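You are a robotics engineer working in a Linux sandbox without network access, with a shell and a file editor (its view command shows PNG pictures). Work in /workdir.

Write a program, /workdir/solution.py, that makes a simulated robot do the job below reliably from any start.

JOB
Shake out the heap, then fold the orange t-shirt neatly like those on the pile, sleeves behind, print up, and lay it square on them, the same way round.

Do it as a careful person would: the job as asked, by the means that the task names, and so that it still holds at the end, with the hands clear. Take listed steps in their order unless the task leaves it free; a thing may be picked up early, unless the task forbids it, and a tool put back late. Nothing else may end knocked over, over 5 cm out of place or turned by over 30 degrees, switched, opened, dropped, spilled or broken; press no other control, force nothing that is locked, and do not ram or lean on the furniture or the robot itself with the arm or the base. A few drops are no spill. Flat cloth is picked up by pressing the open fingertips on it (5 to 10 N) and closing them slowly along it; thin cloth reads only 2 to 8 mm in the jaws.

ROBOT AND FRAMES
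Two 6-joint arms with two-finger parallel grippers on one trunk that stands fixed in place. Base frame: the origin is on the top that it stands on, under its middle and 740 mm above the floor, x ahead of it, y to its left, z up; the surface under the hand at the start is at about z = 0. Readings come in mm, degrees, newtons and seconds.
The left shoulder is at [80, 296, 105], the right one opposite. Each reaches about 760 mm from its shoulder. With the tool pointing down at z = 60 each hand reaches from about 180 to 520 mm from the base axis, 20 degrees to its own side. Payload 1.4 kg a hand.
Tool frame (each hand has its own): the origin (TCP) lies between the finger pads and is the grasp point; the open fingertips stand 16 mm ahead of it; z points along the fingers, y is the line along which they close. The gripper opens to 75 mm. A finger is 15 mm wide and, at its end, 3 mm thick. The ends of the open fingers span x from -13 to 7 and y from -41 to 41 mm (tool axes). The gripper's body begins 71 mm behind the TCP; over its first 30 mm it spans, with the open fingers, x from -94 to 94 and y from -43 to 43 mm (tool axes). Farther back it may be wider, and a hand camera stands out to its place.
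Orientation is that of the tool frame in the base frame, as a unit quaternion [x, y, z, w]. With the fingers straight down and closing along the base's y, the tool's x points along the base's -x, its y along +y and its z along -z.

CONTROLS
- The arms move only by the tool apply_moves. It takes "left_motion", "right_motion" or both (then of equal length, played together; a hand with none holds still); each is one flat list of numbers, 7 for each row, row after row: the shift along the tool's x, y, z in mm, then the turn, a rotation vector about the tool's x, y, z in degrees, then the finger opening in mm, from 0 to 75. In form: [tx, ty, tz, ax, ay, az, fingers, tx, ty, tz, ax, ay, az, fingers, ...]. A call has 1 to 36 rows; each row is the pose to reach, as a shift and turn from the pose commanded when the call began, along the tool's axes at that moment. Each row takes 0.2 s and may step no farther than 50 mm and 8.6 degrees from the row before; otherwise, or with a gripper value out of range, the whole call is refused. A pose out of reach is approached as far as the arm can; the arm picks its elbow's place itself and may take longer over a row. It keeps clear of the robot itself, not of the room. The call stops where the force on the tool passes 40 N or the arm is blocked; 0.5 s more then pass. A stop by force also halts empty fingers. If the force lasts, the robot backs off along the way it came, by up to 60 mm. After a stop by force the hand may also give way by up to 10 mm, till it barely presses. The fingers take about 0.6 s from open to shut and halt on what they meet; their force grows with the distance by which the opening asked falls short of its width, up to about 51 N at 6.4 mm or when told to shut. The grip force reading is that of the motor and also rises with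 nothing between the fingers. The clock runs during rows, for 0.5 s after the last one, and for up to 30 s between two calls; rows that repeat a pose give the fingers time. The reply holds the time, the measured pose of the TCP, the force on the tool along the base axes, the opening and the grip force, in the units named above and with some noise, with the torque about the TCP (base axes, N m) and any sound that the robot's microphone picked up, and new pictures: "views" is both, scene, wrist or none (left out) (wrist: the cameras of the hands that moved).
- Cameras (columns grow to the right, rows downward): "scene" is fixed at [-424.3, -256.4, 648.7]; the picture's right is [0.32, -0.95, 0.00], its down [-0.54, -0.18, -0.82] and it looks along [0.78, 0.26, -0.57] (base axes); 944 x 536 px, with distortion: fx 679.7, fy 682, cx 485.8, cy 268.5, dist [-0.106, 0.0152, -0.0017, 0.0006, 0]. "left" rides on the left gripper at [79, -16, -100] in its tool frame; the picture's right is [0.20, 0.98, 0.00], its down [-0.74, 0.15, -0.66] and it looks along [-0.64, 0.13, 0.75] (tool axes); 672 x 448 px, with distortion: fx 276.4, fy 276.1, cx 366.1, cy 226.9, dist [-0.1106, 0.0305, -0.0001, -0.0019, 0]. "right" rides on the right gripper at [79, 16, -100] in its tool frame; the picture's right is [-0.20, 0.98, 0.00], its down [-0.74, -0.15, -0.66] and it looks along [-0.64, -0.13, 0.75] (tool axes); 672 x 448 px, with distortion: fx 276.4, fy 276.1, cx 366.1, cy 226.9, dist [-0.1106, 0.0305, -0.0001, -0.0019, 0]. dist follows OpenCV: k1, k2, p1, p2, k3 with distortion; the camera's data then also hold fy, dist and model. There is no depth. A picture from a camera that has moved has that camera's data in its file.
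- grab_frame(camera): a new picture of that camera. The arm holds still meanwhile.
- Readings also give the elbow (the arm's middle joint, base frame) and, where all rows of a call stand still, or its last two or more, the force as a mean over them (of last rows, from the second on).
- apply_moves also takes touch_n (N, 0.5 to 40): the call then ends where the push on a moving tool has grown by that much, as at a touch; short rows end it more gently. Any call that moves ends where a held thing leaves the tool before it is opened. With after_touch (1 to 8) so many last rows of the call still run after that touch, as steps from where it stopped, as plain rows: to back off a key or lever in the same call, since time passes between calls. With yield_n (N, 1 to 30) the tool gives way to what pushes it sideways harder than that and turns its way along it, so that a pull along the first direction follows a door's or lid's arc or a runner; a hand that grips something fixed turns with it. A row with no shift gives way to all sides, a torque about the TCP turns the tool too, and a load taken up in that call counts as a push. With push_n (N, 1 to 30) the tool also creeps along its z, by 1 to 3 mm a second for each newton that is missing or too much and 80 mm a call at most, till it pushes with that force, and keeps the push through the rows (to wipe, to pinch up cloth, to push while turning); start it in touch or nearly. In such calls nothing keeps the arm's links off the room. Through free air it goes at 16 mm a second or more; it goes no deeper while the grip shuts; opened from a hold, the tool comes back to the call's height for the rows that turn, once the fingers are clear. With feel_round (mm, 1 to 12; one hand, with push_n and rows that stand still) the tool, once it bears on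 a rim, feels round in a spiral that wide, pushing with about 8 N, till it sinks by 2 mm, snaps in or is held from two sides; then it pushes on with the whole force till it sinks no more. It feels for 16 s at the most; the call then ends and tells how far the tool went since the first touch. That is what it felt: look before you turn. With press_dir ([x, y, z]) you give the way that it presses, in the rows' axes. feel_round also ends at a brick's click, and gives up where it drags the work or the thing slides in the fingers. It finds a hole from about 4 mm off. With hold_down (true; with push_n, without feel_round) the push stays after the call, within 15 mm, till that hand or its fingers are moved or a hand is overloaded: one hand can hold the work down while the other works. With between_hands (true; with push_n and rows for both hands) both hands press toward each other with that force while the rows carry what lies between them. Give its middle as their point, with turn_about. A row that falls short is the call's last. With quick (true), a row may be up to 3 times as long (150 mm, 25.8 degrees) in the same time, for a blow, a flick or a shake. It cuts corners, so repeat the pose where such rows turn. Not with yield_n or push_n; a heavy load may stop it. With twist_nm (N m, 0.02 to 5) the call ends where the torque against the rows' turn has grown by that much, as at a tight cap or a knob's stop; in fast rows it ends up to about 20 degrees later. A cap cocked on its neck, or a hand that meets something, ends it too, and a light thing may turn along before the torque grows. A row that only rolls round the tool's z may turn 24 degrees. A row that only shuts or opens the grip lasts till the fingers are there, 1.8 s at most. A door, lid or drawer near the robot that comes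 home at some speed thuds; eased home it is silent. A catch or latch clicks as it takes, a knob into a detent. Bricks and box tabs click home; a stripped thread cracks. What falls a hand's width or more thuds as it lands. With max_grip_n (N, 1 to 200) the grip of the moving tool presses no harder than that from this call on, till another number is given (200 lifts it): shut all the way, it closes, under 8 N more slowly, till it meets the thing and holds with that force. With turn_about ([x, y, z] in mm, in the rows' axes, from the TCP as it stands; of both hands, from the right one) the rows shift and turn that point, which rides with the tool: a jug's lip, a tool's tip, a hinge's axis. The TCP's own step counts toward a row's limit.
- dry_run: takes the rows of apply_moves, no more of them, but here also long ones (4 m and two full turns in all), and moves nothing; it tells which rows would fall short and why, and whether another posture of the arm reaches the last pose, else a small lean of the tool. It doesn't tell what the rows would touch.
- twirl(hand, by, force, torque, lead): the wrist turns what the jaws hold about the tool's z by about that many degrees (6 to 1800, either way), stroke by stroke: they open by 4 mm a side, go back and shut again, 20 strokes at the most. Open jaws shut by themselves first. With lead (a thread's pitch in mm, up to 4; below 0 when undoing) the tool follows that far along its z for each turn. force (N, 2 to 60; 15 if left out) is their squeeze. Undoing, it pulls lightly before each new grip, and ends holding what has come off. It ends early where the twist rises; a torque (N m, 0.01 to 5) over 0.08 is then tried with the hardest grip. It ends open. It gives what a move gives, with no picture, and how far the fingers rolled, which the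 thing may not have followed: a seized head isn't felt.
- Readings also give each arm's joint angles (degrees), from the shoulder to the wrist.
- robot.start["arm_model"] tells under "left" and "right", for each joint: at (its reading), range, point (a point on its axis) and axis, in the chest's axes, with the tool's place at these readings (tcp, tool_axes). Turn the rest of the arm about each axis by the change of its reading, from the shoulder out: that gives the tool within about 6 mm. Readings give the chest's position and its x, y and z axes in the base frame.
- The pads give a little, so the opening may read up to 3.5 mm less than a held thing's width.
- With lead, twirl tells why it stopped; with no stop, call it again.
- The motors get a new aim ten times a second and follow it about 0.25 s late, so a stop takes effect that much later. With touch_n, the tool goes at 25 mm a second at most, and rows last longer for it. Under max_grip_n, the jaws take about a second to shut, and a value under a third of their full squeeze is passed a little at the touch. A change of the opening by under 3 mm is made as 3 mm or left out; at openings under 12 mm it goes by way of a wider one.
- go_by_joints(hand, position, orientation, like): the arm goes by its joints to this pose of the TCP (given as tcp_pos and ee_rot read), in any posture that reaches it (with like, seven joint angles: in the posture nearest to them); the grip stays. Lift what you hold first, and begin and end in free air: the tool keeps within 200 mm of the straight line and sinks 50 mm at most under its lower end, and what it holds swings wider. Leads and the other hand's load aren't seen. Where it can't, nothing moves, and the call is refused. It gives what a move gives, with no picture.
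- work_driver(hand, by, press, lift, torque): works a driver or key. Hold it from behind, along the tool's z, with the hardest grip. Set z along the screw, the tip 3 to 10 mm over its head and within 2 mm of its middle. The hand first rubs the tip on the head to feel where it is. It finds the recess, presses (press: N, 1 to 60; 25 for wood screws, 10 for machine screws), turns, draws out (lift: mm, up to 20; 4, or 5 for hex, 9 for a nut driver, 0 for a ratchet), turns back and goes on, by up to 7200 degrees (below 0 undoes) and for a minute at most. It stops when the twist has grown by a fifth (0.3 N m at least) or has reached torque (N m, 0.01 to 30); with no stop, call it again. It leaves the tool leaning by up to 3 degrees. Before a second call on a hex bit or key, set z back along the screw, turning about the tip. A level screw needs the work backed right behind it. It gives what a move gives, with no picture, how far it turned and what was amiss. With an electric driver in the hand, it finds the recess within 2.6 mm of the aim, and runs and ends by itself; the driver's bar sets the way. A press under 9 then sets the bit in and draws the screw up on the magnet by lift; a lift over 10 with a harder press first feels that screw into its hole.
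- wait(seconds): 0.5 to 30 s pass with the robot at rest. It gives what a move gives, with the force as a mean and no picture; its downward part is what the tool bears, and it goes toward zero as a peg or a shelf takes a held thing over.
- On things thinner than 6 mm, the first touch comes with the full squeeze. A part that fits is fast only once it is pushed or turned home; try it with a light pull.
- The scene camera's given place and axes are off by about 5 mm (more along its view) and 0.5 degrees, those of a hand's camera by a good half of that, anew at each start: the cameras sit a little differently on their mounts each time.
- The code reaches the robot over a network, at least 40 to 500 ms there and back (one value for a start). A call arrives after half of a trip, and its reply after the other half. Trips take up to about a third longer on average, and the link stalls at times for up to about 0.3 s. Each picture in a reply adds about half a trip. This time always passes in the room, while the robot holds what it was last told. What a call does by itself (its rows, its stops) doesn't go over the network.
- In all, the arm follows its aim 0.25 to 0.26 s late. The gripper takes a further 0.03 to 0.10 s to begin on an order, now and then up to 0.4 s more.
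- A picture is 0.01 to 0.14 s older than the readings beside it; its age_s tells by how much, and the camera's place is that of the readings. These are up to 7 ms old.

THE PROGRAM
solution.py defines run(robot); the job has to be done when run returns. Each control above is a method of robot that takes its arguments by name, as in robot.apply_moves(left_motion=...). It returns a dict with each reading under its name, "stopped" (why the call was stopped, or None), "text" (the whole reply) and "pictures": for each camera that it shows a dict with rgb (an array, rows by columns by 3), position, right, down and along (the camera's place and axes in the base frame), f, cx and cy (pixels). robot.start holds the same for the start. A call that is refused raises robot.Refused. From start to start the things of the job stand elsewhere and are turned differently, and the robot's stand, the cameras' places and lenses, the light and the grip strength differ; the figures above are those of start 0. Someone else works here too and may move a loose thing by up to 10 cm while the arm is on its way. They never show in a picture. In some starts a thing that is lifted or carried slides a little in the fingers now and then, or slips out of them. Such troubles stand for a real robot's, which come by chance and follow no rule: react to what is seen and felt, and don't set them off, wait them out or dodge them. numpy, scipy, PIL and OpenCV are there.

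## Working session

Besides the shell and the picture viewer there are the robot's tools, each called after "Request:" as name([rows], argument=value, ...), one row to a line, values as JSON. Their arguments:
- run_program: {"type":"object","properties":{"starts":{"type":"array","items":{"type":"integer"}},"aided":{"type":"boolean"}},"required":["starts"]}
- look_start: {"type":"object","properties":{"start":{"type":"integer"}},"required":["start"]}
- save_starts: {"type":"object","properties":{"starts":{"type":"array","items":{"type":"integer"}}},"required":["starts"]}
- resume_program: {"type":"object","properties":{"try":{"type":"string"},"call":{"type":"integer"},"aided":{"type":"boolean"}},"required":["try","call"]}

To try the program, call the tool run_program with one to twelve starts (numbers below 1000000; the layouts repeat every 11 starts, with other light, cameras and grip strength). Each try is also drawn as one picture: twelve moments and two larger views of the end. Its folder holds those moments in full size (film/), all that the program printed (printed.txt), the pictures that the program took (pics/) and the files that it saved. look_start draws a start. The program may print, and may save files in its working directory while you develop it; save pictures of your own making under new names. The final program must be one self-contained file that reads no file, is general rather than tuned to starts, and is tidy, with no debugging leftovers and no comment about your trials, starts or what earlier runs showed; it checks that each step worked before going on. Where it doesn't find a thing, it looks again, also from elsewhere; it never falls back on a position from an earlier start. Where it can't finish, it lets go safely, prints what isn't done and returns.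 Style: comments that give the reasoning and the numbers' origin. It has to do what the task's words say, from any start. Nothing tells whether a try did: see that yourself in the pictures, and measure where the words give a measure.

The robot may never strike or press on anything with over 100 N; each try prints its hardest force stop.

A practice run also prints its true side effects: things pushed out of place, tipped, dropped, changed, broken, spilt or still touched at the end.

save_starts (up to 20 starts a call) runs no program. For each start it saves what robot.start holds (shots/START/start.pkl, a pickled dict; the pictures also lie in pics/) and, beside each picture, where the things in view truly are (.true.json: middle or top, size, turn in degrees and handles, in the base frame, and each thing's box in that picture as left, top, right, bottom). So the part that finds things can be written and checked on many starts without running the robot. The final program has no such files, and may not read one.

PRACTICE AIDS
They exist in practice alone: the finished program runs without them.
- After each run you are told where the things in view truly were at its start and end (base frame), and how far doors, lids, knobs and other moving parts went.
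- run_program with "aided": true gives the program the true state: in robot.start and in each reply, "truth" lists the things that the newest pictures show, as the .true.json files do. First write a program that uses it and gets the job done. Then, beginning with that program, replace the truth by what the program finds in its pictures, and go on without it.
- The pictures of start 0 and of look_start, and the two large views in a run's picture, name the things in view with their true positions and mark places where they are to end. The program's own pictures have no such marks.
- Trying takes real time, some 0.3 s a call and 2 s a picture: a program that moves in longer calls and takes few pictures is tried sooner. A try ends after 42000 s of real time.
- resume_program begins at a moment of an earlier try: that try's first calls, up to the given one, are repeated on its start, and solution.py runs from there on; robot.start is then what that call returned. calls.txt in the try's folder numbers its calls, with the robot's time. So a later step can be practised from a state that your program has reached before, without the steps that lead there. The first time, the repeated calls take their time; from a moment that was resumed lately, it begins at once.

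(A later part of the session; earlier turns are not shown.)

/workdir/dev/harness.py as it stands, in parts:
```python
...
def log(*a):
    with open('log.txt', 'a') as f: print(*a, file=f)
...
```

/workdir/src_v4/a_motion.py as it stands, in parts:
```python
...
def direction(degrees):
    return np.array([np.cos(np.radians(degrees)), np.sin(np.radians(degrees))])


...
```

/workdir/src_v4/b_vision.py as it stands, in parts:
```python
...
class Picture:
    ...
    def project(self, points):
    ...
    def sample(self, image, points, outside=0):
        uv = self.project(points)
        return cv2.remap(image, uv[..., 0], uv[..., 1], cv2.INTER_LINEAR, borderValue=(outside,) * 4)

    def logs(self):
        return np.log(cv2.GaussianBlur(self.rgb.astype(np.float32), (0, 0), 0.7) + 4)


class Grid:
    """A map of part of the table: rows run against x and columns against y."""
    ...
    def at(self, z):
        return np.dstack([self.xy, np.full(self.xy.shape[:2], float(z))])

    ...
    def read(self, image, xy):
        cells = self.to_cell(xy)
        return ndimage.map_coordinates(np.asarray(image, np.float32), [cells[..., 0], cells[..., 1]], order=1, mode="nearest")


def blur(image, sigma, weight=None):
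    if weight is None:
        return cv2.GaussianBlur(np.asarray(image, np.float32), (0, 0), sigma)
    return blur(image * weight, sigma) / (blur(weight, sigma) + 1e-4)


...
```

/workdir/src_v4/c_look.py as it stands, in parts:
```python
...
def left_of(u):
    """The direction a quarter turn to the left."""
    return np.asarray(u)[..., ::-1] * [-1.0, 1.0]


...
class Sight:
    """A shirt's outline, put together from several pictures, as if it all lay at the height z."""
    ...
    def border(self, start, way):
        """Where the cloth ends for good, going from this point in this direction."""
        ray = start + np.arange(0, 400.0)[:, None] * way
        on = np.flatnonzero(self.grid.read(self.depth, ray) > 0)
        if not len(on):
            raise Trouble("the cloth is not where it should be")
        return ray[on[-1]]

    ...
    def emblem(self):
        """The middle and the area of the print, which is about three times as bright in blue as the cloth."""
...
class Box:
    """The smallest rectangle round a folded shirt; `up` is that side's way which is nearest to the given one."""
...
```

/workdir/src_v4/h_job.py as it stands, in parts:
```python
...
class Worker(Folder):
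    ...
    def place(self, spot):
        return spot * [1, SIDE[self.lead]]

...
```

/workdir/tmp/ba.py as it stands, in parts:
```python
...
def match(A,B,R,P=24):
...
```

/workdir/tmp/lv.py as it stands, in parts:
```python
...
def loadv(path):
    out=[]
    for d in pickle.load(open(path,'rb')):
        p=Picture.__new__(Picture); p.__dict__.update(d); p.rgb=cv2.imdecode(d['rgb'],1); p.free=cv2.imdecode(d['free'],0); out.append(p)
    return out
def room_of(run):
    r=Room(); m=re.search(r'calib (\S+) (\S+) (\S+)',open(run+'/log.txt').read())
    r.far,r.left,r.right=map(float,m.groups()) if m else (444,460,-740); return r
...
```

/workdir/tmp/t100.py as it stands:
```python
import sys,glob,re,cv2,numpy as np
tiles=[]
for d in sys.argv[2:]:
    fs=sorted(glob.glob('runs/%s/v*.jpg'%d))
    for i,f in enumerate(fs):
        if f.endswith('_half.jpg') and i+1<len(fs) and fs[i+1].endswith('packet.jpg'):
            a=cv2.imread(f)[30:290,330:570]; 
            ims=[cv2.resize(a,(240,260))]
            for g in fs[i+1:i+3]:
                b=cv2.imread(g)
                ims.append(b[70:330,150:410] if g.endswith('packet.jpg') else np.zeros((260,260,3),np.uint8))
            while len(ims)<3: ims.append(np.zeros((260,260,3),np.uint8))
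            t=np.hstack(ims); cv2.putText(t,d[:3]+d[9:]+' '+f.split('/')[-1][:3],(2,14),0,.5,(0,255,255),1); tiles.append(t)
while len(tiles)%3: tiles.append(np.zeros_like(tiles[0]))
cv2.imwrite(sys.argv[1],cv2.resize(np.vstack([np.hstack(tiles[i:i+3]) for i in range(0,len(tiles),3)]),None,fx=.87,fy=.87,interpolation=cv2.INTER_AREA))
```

View /workdir/tmp/m.jpg

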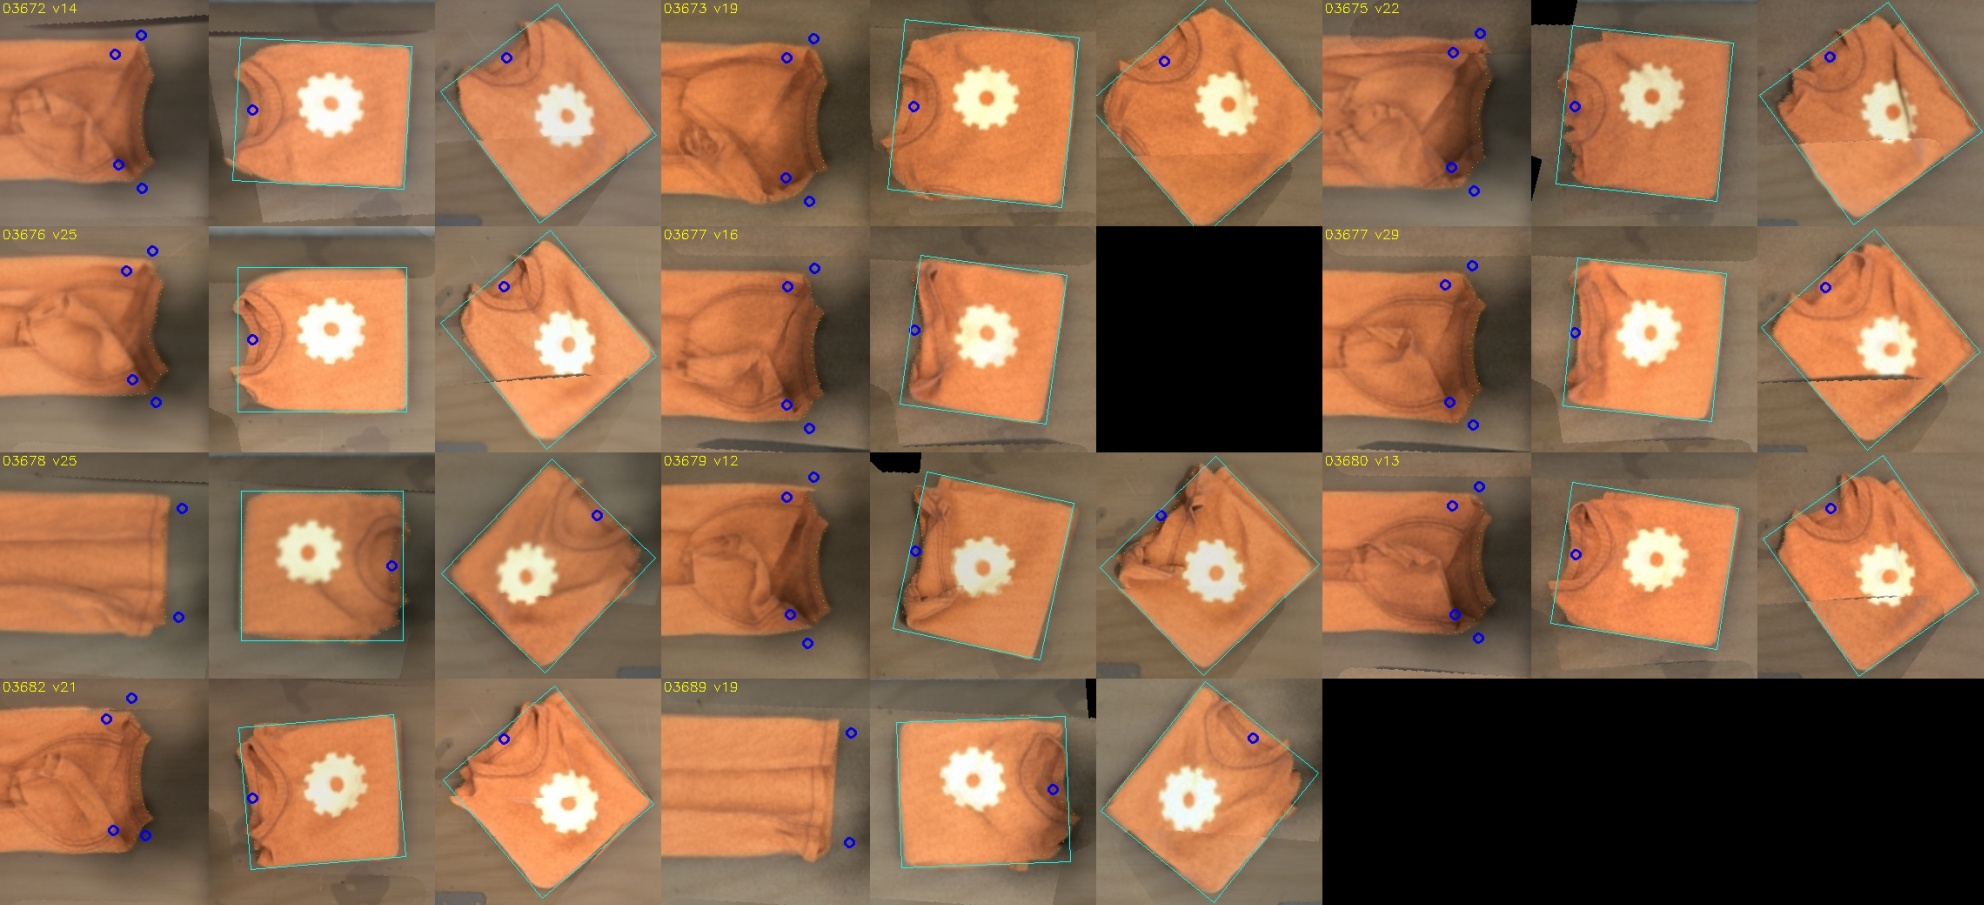

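```bash
cd /workdir; python3 tmp/t100.py tmp/m.jpg $(cd runs; ls -d 035_*); cat tmp/lv.py tmp/t81.py | head -70
```

```text
import os,time,sys,glob,re,ast; ns={}
exec(open('/workdir/solution.py').read(),ns); globals().update(ns)
def loadv(path):
    out=[]
    for d in pickle.load(open(path,'rb')):
        p=Picture.__new__(Picture); p.__dict__.update(d); p.rgb=cv2.imdecode(d['rgb'],1); p.free=cv2.imdecode(d['free'],0); out.append(p)
    return out
def room_of(run):
    r=Room(); m=re.search(r'calib (\S+) (\S+) (\S+)',open(run+'/log.txt').read())
    r.far,r.left,r.right=map(float,m.groups()) if m else (444,460,-740); return r
def truths(run):
    out={}; t=None
    for l in open(run+'/log.txt'):
        if '   truth' in l:
            try: t=ast.literal_eval(l[l.index('{'):])
            except Exception: pass
        m=re.match(r'\s+view (\d+) (\S+)',l)
        if m: out[int(m.group(1))]=(m.group(2),t)
    return out
from lv import *
from fake import Fake
def worker(run,st):
    f=Fake(ns,0); spy=Spy(f); ns['SPY']=spy; w=Worker(spy)
    room,arms,w.wood,w.eyes,w.lead=pickle.load(open('/workdir/runs/%s/state.pkl'%run,'rb')); w.room.__dict__.update(room); f.room=w.room
    for h in HANDS:
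        for k in ('offset','shift','mount_turn','mount_shift'): setattr(w.arms[h],k,arms[h][k])
    for k in ('show','shots','show_box'): ns[k]=lambda *a,**k: None
    ns['log']=lambda *a: None if str(a[0]).startswith('#') else print('   ',*a,flush=True)
    return w,f
if __name__=='__main__':
    w,f=worker('035_start70',70)
    print({h:w.arms[h].offset for h in HANDS})
    for v in (7,9):
        s=Sight(loadv('/workdir/runs/035_start70/v%02d.pkl'%v),w.room); fl=Flat(s)
        c,g,t=w.side_grasps(fl,128,128); q,c=w.pinch_postures(g,t); print(g,c,q)
        for kind in ('read_pose','true_pose'):
            B={h:getattr(w.arms[h],kind)(q[h])[2][0] for h in HANDS}; r=w.arms['left'].radii
            d=np.linalg.norm(B['left'][:,None]-B['right'],axis=-1)-r[:,None]-r
            print(kind,[(int(i),int(j),round(d[i,j])) for i,j in zip(*np.unravel_index(np.argsort(d,axis=None)[:6],d.shape))])
        print({h:w.arms[h].true_pose(q[h])[2][0].round() for h in HANDS})
```

View /workdir/tmp/m.jpg

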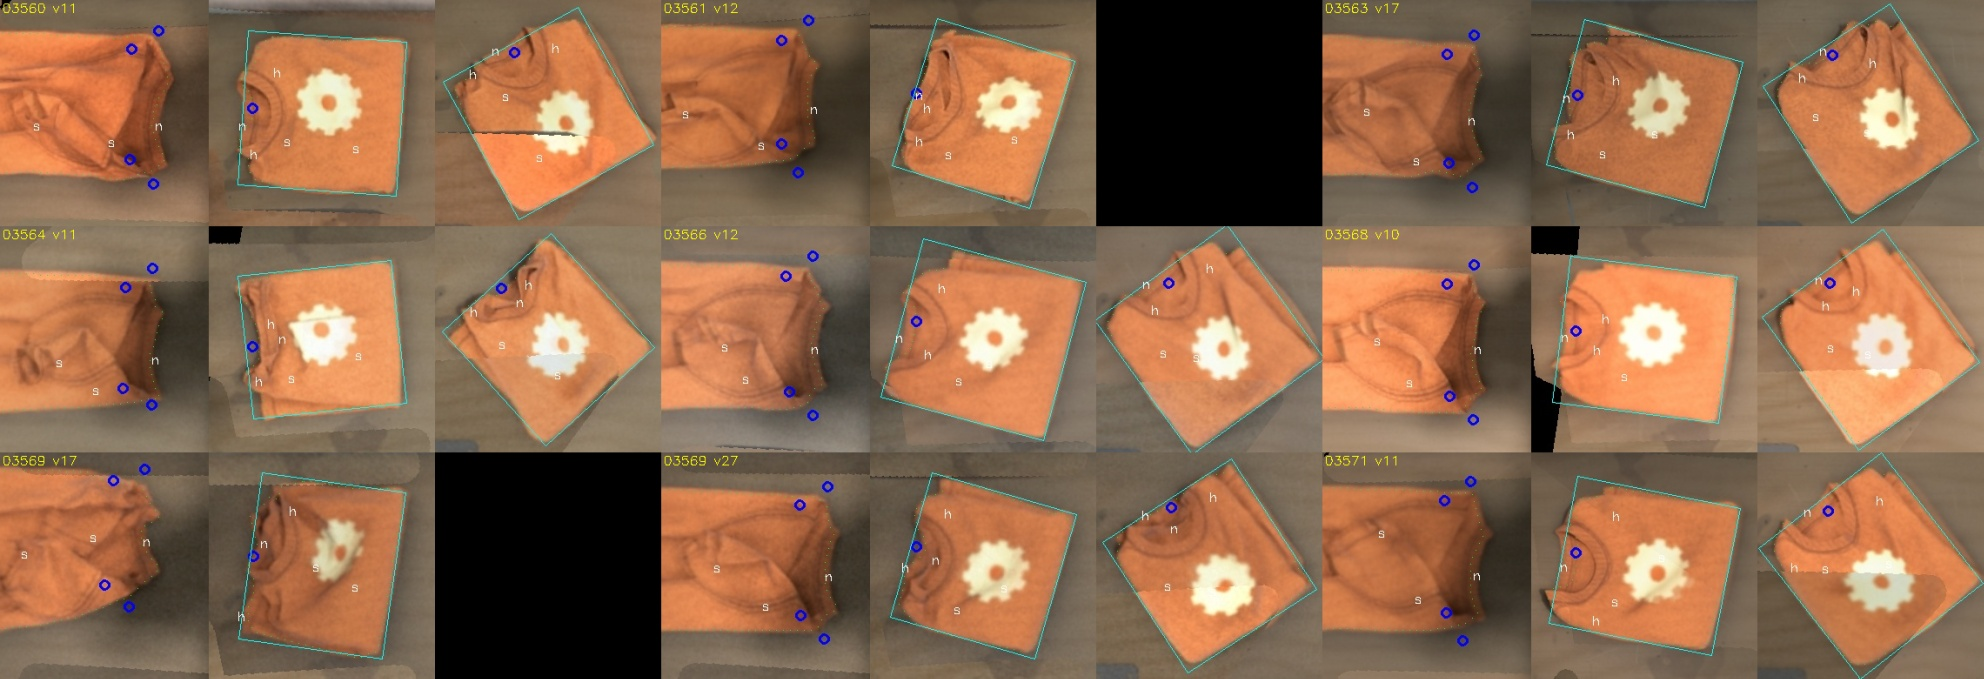

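```bash
cd /workdir/tmp; cat > t101.py <<'E'
from lv import *
tiles=[]
for run,v,c in (('036_start79',13,(300,110)),('036_start77',17,(300,110)),('036_start77',30,(297,110)),('036_start72',15,(310,130))):
    ps=loadv('/workdir/runs/%s/v%02d.pkl'%(run,v))
    print(run,v,[(p.hand,p.place.round()) for p in ps])
    for p in ps[:3]:
        uv=p.project(np.array([[c[0],c[1]+60,20.]]))[0].astype(int)
        im=cv2.getRectSubPix(np.ascontiguousarray(p.rgb),(220,220),(float(uv[0]),float(uv[1])))[...,::-1]
        tiles.append(cv2.resize(im,(480,480),interpolation=cv2.INTER_CUBIC))
    while len(tiles)%2: tiles.pop()
cv2.imwrite('m.jpg',np.vstack([np.hstack(tiles[i:i+4]) for i in range(0,8,4)]))
E
python3 t101.py; cd ..; grep -h -A2 "^packet" runs/036_start79/log.txt | grep -v view | cut -c1-150; ls runs/036_start79/film; grep -n -B12 "view 13 packet" runs/036_start79/log.txt | cut -c1-200
```

```text
036_start79 13 [('left', array([249., 150., 434.])), ('right', array([ 257., -138.,  430.])), ('left', array([244., 236., 301.]))]
036_start77 17 [('left', array([250., 146., 435.])), ('right', array([ 244., -148.,  450.]))]
036_start77 30 [('left', array([250., 147., 435.])), ('right', array([ 245., -146.,  451.]))]
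036_start72 15 [('left', array([248., 148., 443.])), ('right', array([ 245., -146.,  449.]))]
packet [296.5 162.9] 78 [172.5 184.4] 0.93 
  print 3300.0 [ 2.5 -0.4] extent [-88.  -92.9] [95.6 93.3] like [195.8 181. ]
--
packet [214.7 109.7] 44 [172.3 184.7] 0.93 
  print 3820.0 [-7.6  0.1] extent [-85.5 -92.6] [92.9 93.5] like [195.8 181. ]
--
packet [214.4 109.4] 44 [172.6 185.1] 0.93 
  print 3788.0 [-7.8  0.6] extent [-86.1 -92.7] [93.3 93.5] like [192.  177.5]
--
packet [ 287.2 -194.1] 9 [182.5 187. ] 0.90 
  print 3676.0 [-6.1 -1.2] extent [-94.  -95.1] [104.1  93.9] like [192.  177.5]
--
packet [ 157.1 -515.1] 8 [181.2 188.2] 0.91 
  print 3780.0 [-8.  -3.6] extent [-92.1 -95.3] [104.3  95. ] like [192.  177.5]
00_0s.png
01_25s.png
02_58s.png
03_101s.png
04_134s.png
05_171s.png
06_219s.png
07_278s.png
08_333s.png
09_434s.png
10_528s.png
11_586s.png
154-#131 apply 20 rows t=302.1 wall=4131  | l [ 182. -149.   99.] F[-0.  2. -1.] o38.5 g0 | r [ 420. -161.  104.] F[ 0. -1.  0.] o38.1 g0
155-#132 apply 6 rows t=304.0 wall=4135  | l [ 228. -152.   76.] F[-2.  4. -1.] o38.5 g0 | r [ 384. -168.   80.] F[-1.  2. -0.] o38.1 g0
156-#133 apply 4 rows t=305.4 wall=4178  | l [ 227. -153.   26.] F[-0.  0.  6.] o38.5 g0 | r [ 392. -165.   30.] F[-1. -1.  4.] o38.1 g0
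157-level {'left': np.float64(11.947785478483901), 'right': np.float64(9.42267543246166)}
158-#134 apply 8 rows t=307.8 wall=4311  | l [ 246. -151.   27.] F[-1.  0.  2.] o2.8 g53 | r [ 386. -151.   31.] F[ 2. -0.  2.] o3.1 g14
159-#135 apply 22 rows t=313.1 wall=4692  | l [239. 213.  44.] F[ 1. -1.  2.] o2.8 g52 | r [366. 211.  50.] F[1. 2. 4.] o3.1 g14
160-#137 apply 9 rows t=315.9 wall=4935  | l [236. 250. 108.] F[ 0.  0. -1.] o23.4 g0 | r [362. 243. 109.] F[3. 4. 1.] o24.1 g0
161-#138 apply 21 rows t=321.0 wall=4968  | l [260. 128. 314.] F[ 0. -1. -2.] o74.5 g0 | r [ 260. -128.  315.] F[ 2. -0.  0.] o74.9 g0
162-#139 wait 0 rows t=322.1 wall=4970 
163-#142 apply 14 rows t=326.3 wall=4981  | l [218. 268. 188.] F[0. 2. 2.] o74.5 g0 | r [ 233. -304.  242.] F[1. 0. 0.] o74.9 g0
164-#143 wait 0 rows t=327.4 wall=4983 
165-packet [296.5 162.9] 78 [172.5 184.4] 0.93 
166:  view 13 packet call 144 area 29520 unseen 0
```

View /workdir/tmp/m.jpg

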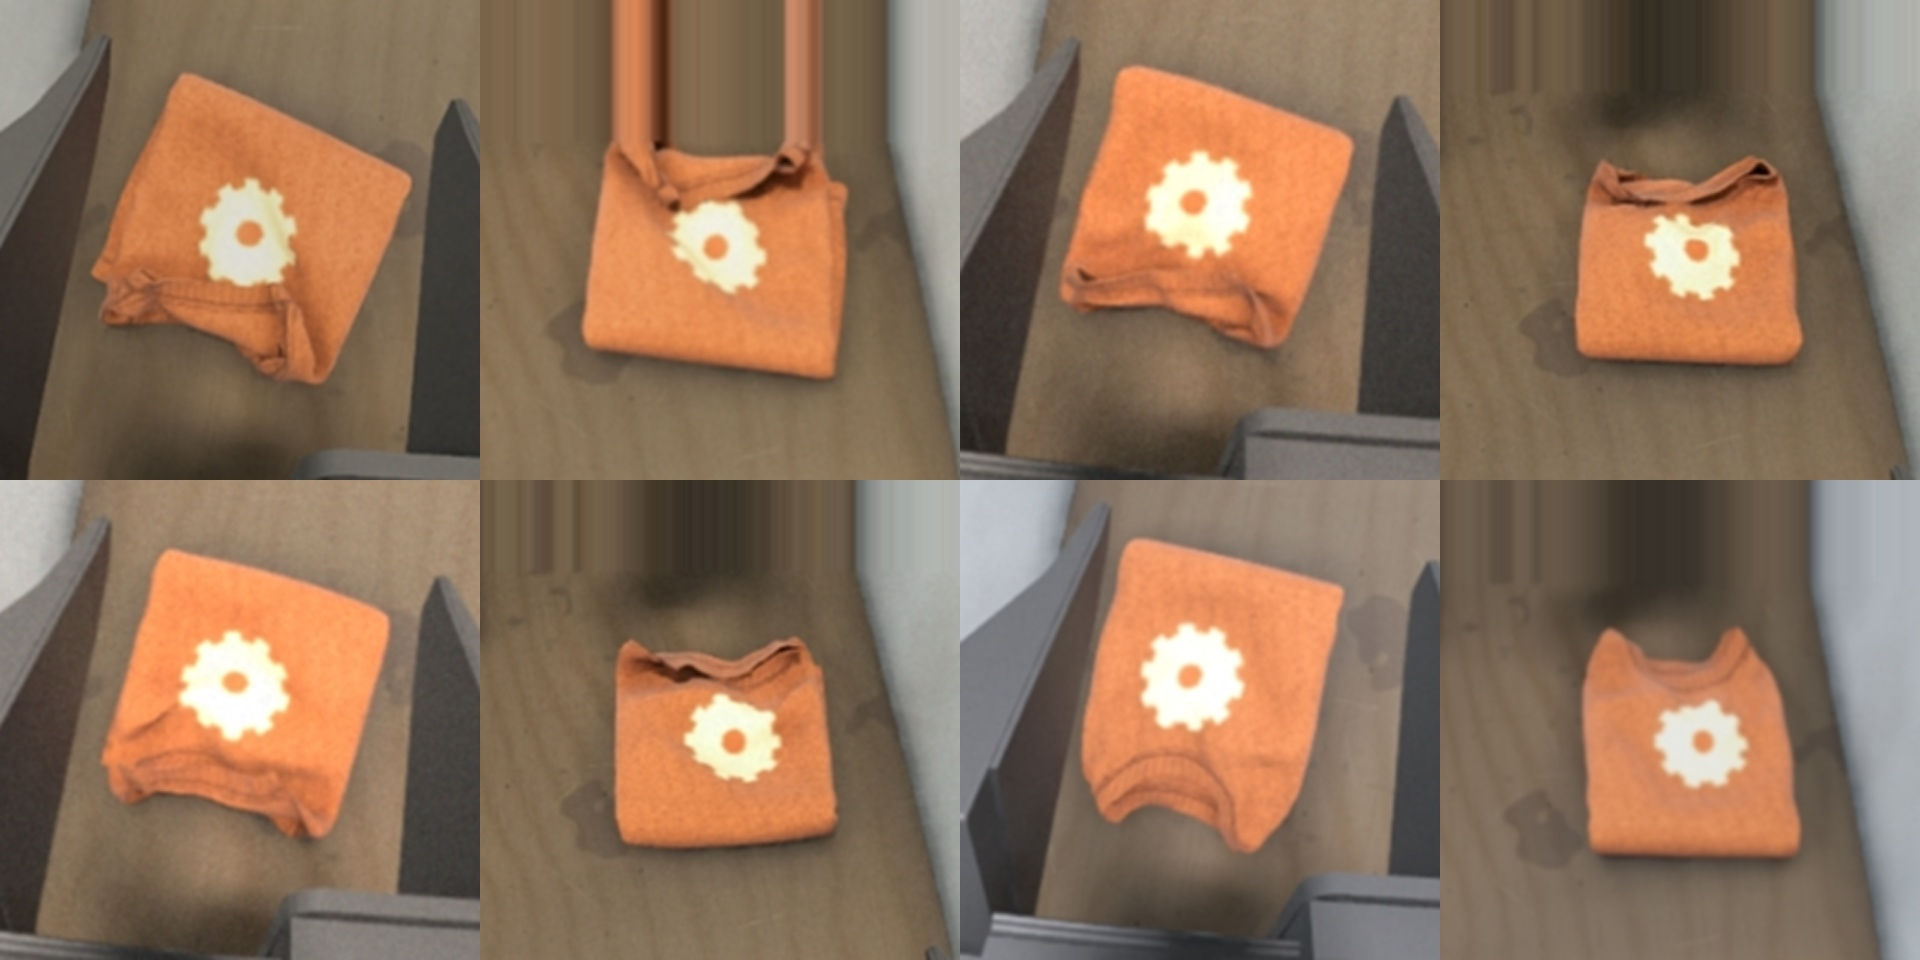

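```bash
cd /workdir/tmp; cat > t102.py <<'E'
from lv import *
for run in sorted(glob.glob('/workdir/runs/036_*')):
    fs=sorted(glob.glob(run+'/v*.jpg'))
    for i,f in enumerate(fs):
        if f.endswith('packet.jpg') and (fs[i-1].endswith('half.jpg') or fs[i-2].endswith('half.jpg')):
            ps=loadv(f[:-11]+'.pkl'); room=room_of(run)
            if len(ps)<2: continue
            s=Sight(ps,room,20); c,a=s.emblem()
            g=Grid((c[0]-55,c[0]+55),(c[1]-55,c[1]+55),1.0); best=[]
            for z in range(8,44,1):
                A=[p.sample(p.logs()[...,2],g.at(z)) for p in ps[:2]]
                best.append((np.corrcoef(A[0].ravel(),A[1].ravel())[0,1],z))
            print(run[-11:],f[-14:],'print z',max(best))
E
python3 t102.py
cat > t103.py <<'E'
from lv import *
tiles=[]
for run,v in (('036_start79',13),('036_start77',17),('036_start77',30),('036_start72',15)):
    ps=loadv('/workdir/runs/%s/v%02d.pkl'%(run,v)); g=Grid((190,410),(40,280),1.0); sc=[]
    zs=np.arange(0,70,2)
    for z in zs:
        A=[p.sample(p.logs().mean(-1),g.at(z)) for p in ps[:2]]
        A=[blur(a,1)-blur(a,5) for a in A]
        sc.append(blur(A[0]*A[1],7)/np.sqrt(blur(A[0]**2,7)*blur(A[1]**2,7)+1e-9))
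    sc=np.array(sc); Z=zs[sc.argmax(0)]; im=cv2.applyColorMap((Z*255/70).astype(np.uint8),cv2.COLORMAP_JET); im[sc.max(0)<.5]=0
    rgb=ps[0].sample(ps[0].rgb,g.at(25))[...,::-1]
    t=cv2.resize(np.vstack([rgb,im]),None,fx=2,fy=2)
    for i in range(20,220,25):
        for j in range(10,240,25):
            if sc.max(0)[i,j]>.5: cv2.putText(t,str(Z[i,j]),(2*j-8,440+2*i+4),0,.45,(255,255,255),1)
    tiles.append(t)
cv2.imwrite('m.jpg',np.hstack(tiles))
E
python3 t103.py
```

```text
036_start72 v15_packet.jpg print z (np.float64(0.9699580478667649), 31)
036_start72 v16_packet.jpg print z (np.float64(0.9410547614802429), 28)
036_start73 v20_packet.jpg print z (np.float64(0.9191932183229226), 21)
036_start73 v21_packet.jpg print z (np.float64(0.9404147584323453), 20)
036_start75 v23_packet.jpg print z (np.float64(0.908095015578176), 28)
036_start75 v24_packet.jpg print z (np.float64(0.8728688278085199), 19)
036_start76 v26_packet.jpg print z (np.float64(0.9590104685141707), 29)
036_start76 v27_packet.jpg print z (np.float64(0.9095820625051521), 25)
036_start77 v17_packet.jpg print z (np.float64(0.8361965128846639), 39)
036_start77 v30_packet.jpg print z (np.float64(0.9178769569472839), 28)
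036_start77 v31_packet.jpg print z (np.float64(0.8943981907957592), 28)
036_start78 v26_packet.jpg print z (np.float64(0.9570096794143954), 26)
036_start78 v27_packet.jpg print z (np.float64(0.8691002651818521), 23)
036_start79 v13_packet.jpg print z (np.float64(0.812044204101696), 22)
036_start79 v14_packet.jpg print z (np.float64(0.9134272534646005), 20)
036_start80 v14_packet.jpg print z (np.float64(0.9132882592243501), 32)
036_start80 v15_packet.jpg print z (np.float64(0.8215624851195776), 29)
036_start82 v22_packet.jpg print z (np.float64(0.9135949231495025), 27)
036_start82 v23_packet.jpg print z (np.float64(0.6059821603098532), 27)
036_start89 v20_packet.jpg print z (np.float64(0.8864942745205545), 27)
036_start89 v21_packet.jpg print z (np.float64(0.8855124003692485), 23)
```

View /workdir/tmp/m.jpg

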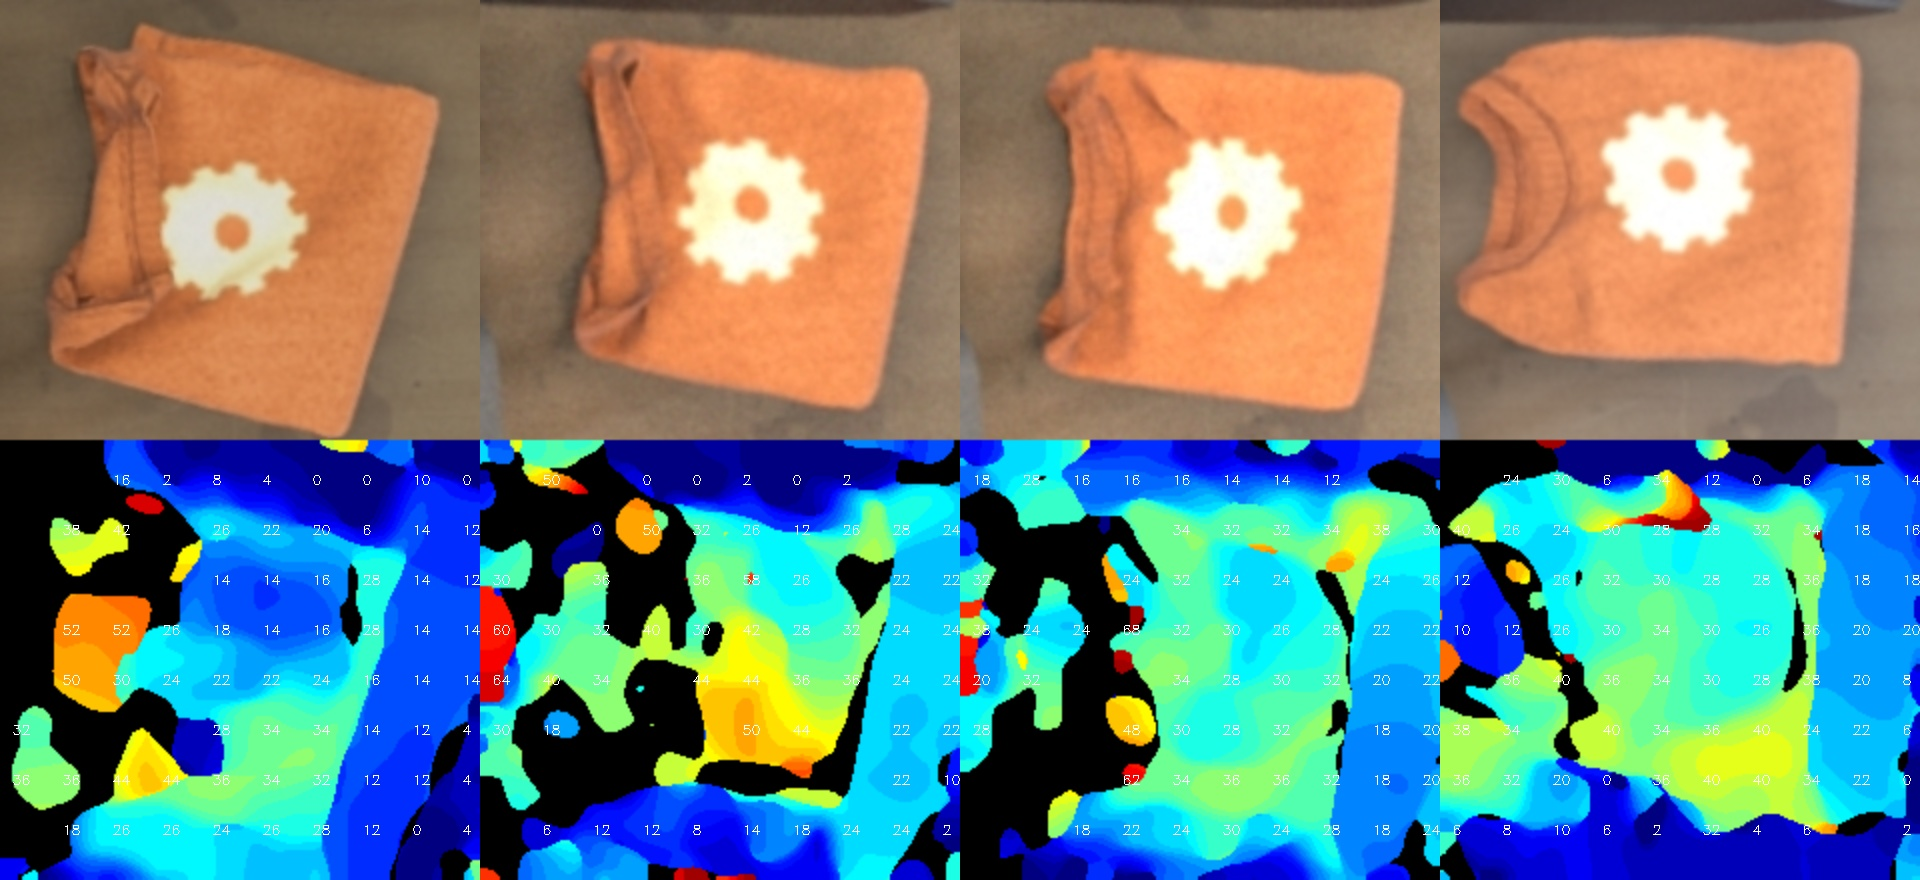

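```bash
cd /workdir/tmp; cat > t104.py <<'E'
from lv import *
ns['show_box']=lambda *a,**k: None; ns['log']=lambda *a: None
for run in sorted(glob.glob('/workdir/runs/03[56]_*')):
    L=open(run+'/log.txt').read().splitlines(); room=room_of(run); loaded=False
    for i,l in enumerate(L):
        m=re.match(r'  view (\d+) packet',l)
        if not m: continue
        v=int(m.group(1)); h=re.match(r'packet \[ *(\S+) +(\S+) *\] (\S+)',L[i-1]); c=np.array([float(h.group(1)),float(h.group(2))])
        ps=loadv(run+'/v%02d.pkl'%v); onp=len(ps)>=2 and ps[0].hand==ps[1].hand and abs(ps[0].place[2]-400)<40 and abs(c[1])>160
        s=Sight(ps,room,58,Grid((c[0]-260,c[0]+260),(c[1]-260,c[1]+260),2.0)) if onp else Sight(ps,room,20)
        b=Box(s,direction(float(h.group(3)))); e,a=s.emblem()
        if e is None: print(run[-11:],v,'no print'); continue
        fr=np.array([b.up,left_of(b.up)]); o=(s.outline-b.centre)@fr.T; e=fr@(e-b.centre)
        tips=[o[(sg*o[:,1]>20)&(sg*o[:,1]<75),0].max()-e[0] for sg in (1,-1)]
        mean=[np.mean([ (s.border(b.centre+t*sg*fr[1],b.up)-b.centre)@b.up for t in range(0,70,6)])-e[0] for sg in (1,-1)]
        print(run[-11:],v,'pile' if onp else '    ','tips',np.round(tips),'mean',np.round(mean),'print',np.round(e),'area',a,'size',np.round(b.size))
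E
python3 t104.py
```

```text
035_start60 12      tips [ 98. 101.] mean [92. 91.] print [ -6. -14.] area 4072.0 size [182. 178.]
035_start60 13      tips [109. 113.] mean [105. 107.] print [-18. -10.] area 3504.0 size [181. 177.]
035_start60 17      tips [109. 113.] mean [105. 107.] print [-18. -10.] area 3560.0 size [182. 179.]
035_start60 18      tips [120. 116.] mean [108. 110.] print [-10.  -8.] area 4996.0 size [206. 207.]Traceback (most recent call last):
  File "/workdir/tmp/t104.py", line 15, in <module>
    mean=[np.mean([ (s.border(b.centre+t*sg*fr[1],b.up)-b.centre)@b.up for t in range(0,70,6)])-e[0] for sg in (1,-1)]
                     ~~~~~~~~^^^^^^^^^^^^^^^^^^^^^^^^^^
  File "<string>", line 641, in border
Trouble: the cloth is not where it should be
```

```bash
cd /workdir/tmp; sed -i 's/onp=len(ps)>=2 and .*/onp=ps[0].hand==ps[1].hand and abs(c[1])>160 and abs(ps[0].place[1])>175 if len(ps)>1 else False/; s/range(0,70,6)/range(0,60,6)/' t104.py; python3 t104.py
```

```text
035_start60 12      tips [ 98. 101.] mean [93. 92.] print [ -6. -14.] area 4072.0 size [182. 178.]
035_start60 13      tips [109. 113.] mean [106. 108.] print [-18. -10.] area 3504.0 size [181. 177.]
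035_start60 17      tips [109. 113.] mean [106. 108.] print [-18. -10.] area 3560.0 size [182. 179.]
035_start60 18 pile tips [108. 102.] mean [96. 98.] print [-9. -8.] area 3736.0 size [183. 185.]
035_start60 21 pile tips [102. 102.] mean [93. 97.] print [ -8. -10.] area 4120.0 size [179. 183.]
035_start61 13      tips [110. 105.] mean [108. 104.] print [-24. -16.] area 3288.0 size [166. 177.]
035_start63 18      tips [106. 111.] mean [100. 106.] print [-12. -13.] area 3740.0 size [189. 173.]
035_start63 19      tips [113. 117.] mean [104. 108.] print [-16. -13.] area 3476.0 size [187. 175.]
035_start64 12      tips [91. 91.] mean [81. 75.] print [ 2. -8.] area 3916.0 size [177. 165.]
035_start64 13      tips [101. 100.] mean [94. 90.] print [-9. -1.] area 3696.0 size [177. 168.]
035_start64 17      tips [101. 100.] mean [95. 91.] print [-9. -1.] area 3752.0 size [177. 168.]
035_start64 18 pile tips [111. 106.] mean [ 97. 100.] print [-11.   3.] area 3588.0 size [188. 168.]
035_start64 21 pile tips [108. 105.] mean [94. 97.] print [-9.  0.] area 3632.0 size [187. 169.]
035_start66 13      tips [110. 112.] mean [ 94. 102.] print [-9. -3.] area 3660.0 size [193. 189.]
035_start66 14      tips [116. 115.] mean [107. 110.] print [-16.  -3.] area 3476.0 size [191. 188.]
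035_start66 17      tips [115. 115.] mean [106. 110.] print [-16.  -1.] area 3428.0 size [191. 190.]
035_start66 18 pile tips [108. 103.] mean [97. 97.] print [-9. -7.] area 3424.0 size [185. 190.]
035_start66 20 pile tips [104. 103.] mean [95. 97.] print [-8. -8.] area 3476.0 size [182. 190.]
035_start68 11      tips [106. 107.] mean [ 98. 101.] print [-5. -6.] area 4056.0 size [193. 169.]
035_start68 12      tips [110. 113.] mean [102. 105.] print [-12.  -5.] area 3620.0 size [189. 171.]
035_start68 16      tips [111. 113.] mean [102. 104.] print [-12.  -6.] area 3612.0 size [189. 173.]
035_start68 17 pile tips [99. 96.] mean [92. 92.] print [-2. -0.] area 3564.0 size [184. 172.]
035_start68 21 pile tips [100.  95.] mean [93. 92.] print [-4. -3.] area 3740.0 size [182. 173.]
035_start69 18      tips [86. 97.] mean [86. 91.] print [ -8. -23.] area 2244.0 size [166. 193.]
035_start69 28      tips [ 96. 104.] mean [91. 96.] print [-12.   2.] area 3912.0 size [173. 173.]
035_start69 29      tips [114. 115.] mean [111. 112.] print [-24.   1.] area 3816.0 size [179. 177.]
035_start69 35      tips [116. 117.] mean [111. 114.] print [-25.   1.] area 3916.0 size [181. 178.]
035_start71 12      tips [118. 106.] mean [ 98. 100.] print [-13.   2.] area 3396.0 size [190. 172.]
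035_start71 13      tips [121. 119.] mean [111. 113.] print [-20.   2.] area 3732.0 size [190. 179.]
035_start71 17      tips [122. 119.] mean [110. 113.] print [-20.   3.] area 3780.0 size [190. 181.]
035_start71 18 pile tips [114. 109.] mean [ 99. 103.] print [-13.   5.] area 3688.0 size [184. 186.]
035_start71 24 pile tips [112. 108.] mean [ 97. 102.] print [-12.   3.] area 3864.0 size [183. 184.]
036_start72 15      tips [113. 108.] mean [90. 93.] print [ -5. -10.] area 4184.0 size [198. 164.]
036_start72 16      tips [109. 111.] mean [100.  99.] print [-11. -10.] area 3648.0 size [190. 168.]
036_start72 20      tips [109. 112.] mean [99. 99.] print [-11. -10.] area 3816.0 size [190. 170.]
036_start72 21 pile tips [104. 105.] mean [91. 95.] print [-7. -7.] area 3556.0 size [187. 169.]
036_start72 26 pile tips [103. 104.] mean [89. 93.] print [-7. -9.] area 3804.0 size [184. 168.]
036_start73 20      tips [112. 101.] mean [98. 95.] print [  0. -19.] area 3896.0 size [201. 197.]
036_start73 21      tips [115. 105.] mean [107. 102.] print [ -5. -21.] area 3504.0 size [202. 198.]
036_start73 25      tips [114. 104.] mean [106. 101.] print [ -5. -22.] area 3544.0 size [201. 197.]
036_start73 26 pile tips [101.  95.] mean [93. 92.] print [  1. -17.] area 3176.0 size [191. 207.]
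036_start73 27 pile tips [104.  95.] mean [96. 93.] print [ -0. -17.] area 3092.0 size [192. 208.]
036_start73 28 pile tips [103.  87.] mean [91. 80.] print [  9. -16.] area 2996.0 size [203. 210.]
036_start73 29 pile tips [104.  87.] mean [92. 81.] print [  8. -17.] area 2988.0 size [204. 209.]
036_start73 30 pile tips [95. 87.] mean [91. 82.] print [ 15. -15.] area 3040.0 size [210. 207.]
036_start75 23      tips [ 95. 108.] mean [90. 96.] print [ -4. -20.] area 3696.0 size [186. 183.]
036_start75 24      tips [103. 107.] mean [ 99. 102.] print [ -9. -12.] area 2436.0 size [185. 183.]
036_start76 26      tips [111. 109.] mean [95. 96.] print [-7. -9.] area 4200.0 size [195. 166.]
036_start76 27      tips [117. 112.] mean [106. 103.] print [-14.  -9.] area 3780.0 size [190. 166.]
036_start76 31      tips [117. 111.] mean [106. 103.] print [-13.  -9.] area 3816.0 size [190. 168.]
036_start76 32 pile tips [109. 110.] mean [93. 99.] print [-11.  -3.] area 3660.0 size [189. 174.]
036_start76 37 pile tips [113. 113.] mean [100. 104.] print [-14.  -6.] area 3984.0 size [190. 174.]
036_start77 17      tips [75. 88.] mean [71. 76.] print [ 3. -3.] area 4332.0 size [170. 172.]
036_start77 30      tips [84. 92.] mean [77. 79.] print [ 1. -8.] area 4152.0 size [172. 171.]
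036_start77 31      tips [115. 109.] mean [107. 107.] print [-16.  -7.] area 3752.0 size [186. 173.]
036_start77 35      tips [115. 111.] mean [107. 108.] print [-16.  -7.] area 3860.0 size [188. 175.]
036_start77 36 pile tips [111. 112.] mean [100.  99.] print [-15.  -9.] area 3552.0 size [180. 176.]
036_start77 39 pile tips [111. 114.] mean [101. 101.] print [-16. -10.] area 3920.0 size [181. 176.]
036_start78 26      tips [113. 111.] mean [98. 99.] print [-13.  16.] area 3968.0 size [187. 172.]
036_start78 27      tips [120. 117.] mean [110. 111.] print [-22.  11.] area 3540.0 size [183. 164.]
036_start78 30      tips [120. 117.] mean [111. 111.] print [-22.  12.] area 3600.0 size [183. 166.]
036_start78 31 pile tips [113. 115.] mean [106. 106.] print [-16.   5.] area 3424.0 size [184. 170.]
036_start78 32 pile tips [113. 115.] mean [106. 107.] print [-16.   6.] area 3296.0 size [184. 171.]
036_start78 33 pile tips [110. 107.] mean [102. 100.] print [-11.  -5.] area 3664.0 size [184. 180.]
036_start78 34 pile tips [108. 108.] mean [102. 100.] print [-11.  -5.] area 3592.0 size [184. 180.]
036_start78 35 pile tips [101. 103.] mean [96. 92.] print [ -7. -11.] area 3300.0 size [180. 183.]
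036_start79 13      tips [80. 93.] mean [74. 78.] print [ 2. -0.] area 3300.0 size [173. 184.]
036_start79 14      tips [ 88. 101.] mean [83. 89.] print [-8.  0.] area 3820.0 size [172. 185.]
036_start79 18      tips [ 90. 101.] mean [83. 89.] print [-8.  1.] area 3788.0 size [173. 185.]
036_start79 19 pile tips [ 93. 110.] mean [83. 94.] print [-6. -1.] area 3656.0 size [182. 187.]
036_start79 23 pile tips [ 94. 111.] mean [84. 95.] print [-8. -4.] area 3768.0 size [181. 188.]
036_start80 14      tips [110. 103.] mean [98. 97.] print [ -6. -10.] area 4220.0 size [194. 164.]
036_start80 15      tips [117. 119.] mean [107. 106.] print [-16.  -6.] area 3608.0 size [193. 169.]
036_start80 19      tips [118. 120.] mean [107. 106.] print [-16.  -6.] area 3628.0 size [194. 169.]
036_start80 20 pile tips [111. 107.] mean [100.  96.] print [-11.  -6.] area 3584.0 size [189. 170.]
036_start80 25 pile tips [112. 111.] mean [102. 100.] print [-12.  -7.] area 3900.0 size [191. 171.]
036_start82 22      tips [104. 106.] mean [ 97. 100.] print [-13.  -8.] area 3648.0 size [178. 164.]
036_start82 23      tips [111. 116.] mean [107. 110.] print [-21.  -9.] area 3536.0 size [177. 168.]
036_start82 27      tips [114. 116.] mean [109. 110.] print [-22.  -8.] area 3600.0 size [178. 170.]
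036_start82 28 pile tips [111. 106.] mean [102.  98.] print [-16.  -9.] area 3492.0 size [177. 170.]
036_start82 32 pile tips [111. 106.] mean [102.  96.] print [-16. -10.] area 3904.0 size [176. 170.]
036_start89 20      tips [106. 111.] mean [100. 102.] print [-8. 17.] area 4012.0 size [194. 168.]
036_start89 21      tips [117. 119.] mean [111. 114.] print [-19.  12.] area 3912.0 size [191. 167.]
036_start89 24      tips [117. 121.] mean [110. 113.] print [-18.  12.] area 3816.0 size [193. 169.]
036_start89 25      tips [114. 120.] mean [110. 113.] print [-17.  12.] area 3912.0 size [193. 169.]
036_start89 26      tips [115. 119.] mean [110. 113.] print [-17.  12.] area 4132.0 size [192. 169.]
```

```bash
cd /workdir/runs; python3 - <<'E'
import glob,re
for d in sorted(glob.glob('03[0-6]_*')):
    try: L=open(d+'/log.txt').read().splitlines()
    except: continue
    for i,l in enumerate(L):
        if l.startswith('STACK'):
            j=max(k for k in range(i) if L[k].startswith('level'))
            lv=re.findall(r'float64\(([-0-9.]+)',L[j])
            op=[re.findall(r' o([0-9.]+) g',x) for x in L[j+1:i] if x.startswith('#') and 'apply' in x]
            op=[o for o in op if len(o)==2 and float(o[0])<15]
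            print(d,[round(float(x),1) for x in lv],op[0] if op else '',op[-1] if op else '',l[6:75])
E
```

```text
030_start5 [-1.8, 6.8] ['7.0', '7.8'] ['6.0', '7.0'] load [-0.1 -5.7  2. ] edges [[-7.6 15.6]
031_start42 [2.5, 4.0] ['8.1', '7.0'] ['7.4', '6.7'] load [ 2.8  2.2 10. ] edges [[-8.6  8. ]
031_start42 [41.7, 41.2] ['6.7', '7.0'] ['5.9', '7.0'] load [0.3 2.3 9. ] edges [[-6.5  6.4]
035_start60 [3.7, 4.9] ['6.8', '6.8'] ['6.5', '6.5'] load [-6.2 -6.5  6. ] edges [[ 5.9 14.9]
035_start64 [2.4, 4.7] ['8.2', '6.3'] ['7.9', '5.3'] load [ 7.5 10.7  5. ] edges [[-8.6 -7.5]
035_start66 [0.9, 8.3] ['6.7', '8.2'] ['5.3', '7.4'] load [ 4.8 -1.3  6. ] edges [[-6.7 16.3]
035_start68 [1.1, 2.7] ['8.2', '8.2'] ['7.7', '6.7'] load [0.4 8.3 7. ] edges [[-5.9 -0.6]
035_start71 [-0.8, 4.2] ['8.0', '6.1'] ['7.2', '6.1'] load [2.6 0.4 7. ] edges [[-6.2  8.7]
036_start72 [-0.5, 5.0] ['8.2', '4.7'] ['7.5', '4.4'] load [ 1.8 13.5  3. ] edges [ -4.1 -12.    6.8  10.7] None [-4.  -7.7
036_start73 [-0.5, 5.5] ['6.1', '6.1'] ['5.4', '5.8'] load [ 0. -4.  1.] edges [-2.4 21.6  2.7 15. ] the folded shirt is no
036_start73 [41.5, 39.7] ['5.0', '4.3'] ['5.0', '4.0'] load [-9.6 -0.3  2. ] edges [17.4 19.5  1.9 18.1] the folded shirt is
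036_start73 [40.3, 40.0] ['5.0', '3.6'] ['4.7', '3.2'] load [-10.1   3.9  -1. ] edges [25.2 11.6  3.7 18.4] the folded shirt
036_start76 [1.2, 4.6] ['8.3', '7.4'] ['7.4', '7.0'] load [5.5 1.2 1. ] edges [-9.7 -0.3  6.2 -1.8] None [-6.6 -5.2]
036_start77 [-0.4, 9.6] ['6.0', '8.2'] ['4.6', '7.5'] load [ 4.9 -8.6  1. ] edges [-10.7   9.7   5.9  -7.9] None [-10.6   0
036_start78 [5.9, 1.4] ['6.3', '9.2'] ['5.9', '8.6'] load [  0.1 -20.5  -1. ] edges [ -4.7  17.4   4.4 -22.5] None [-8.7 -
036_start78 [42.3, 40.5] ['6.3', '8.6'] ['5.9', '8.6'] load [ -6.4 -22.   -1. ] edges [  2.9  26.7  -1.8 -21. ] None [-7.9  
036_start78 [41.6, 41.6] ['5.0', '9.6'] ['4.6', '9.2'] load [ -5.  -30.9  -3. ] edges [ -0.1  39.6  -3.7 -28.8] None [-11.9 
036_start79 [-0.9, 4.5] ['6.3', '5.6'] ['5.2', '5.6'] load [3.8 4.5 3. ] edges [-10.8   1.1  12.1  11.2] None [-9.5  9.5]
036_start80 [1.1, 6.2] ['5.2', '7.5'] ['4.9', '7.0'] load [2.  0.9 4. ] edges [-3.1  2.4  3.4 -1.9] None [-2.3 -7.5]
036_start82 [1.8, 5.2] ['7.0', '8.2'] ['6.6', '7.8'] load [-0.1 -3.   2. ] edges [-7.6  1.7 -4.8  0.3] None [-14.5  -5.5]
```

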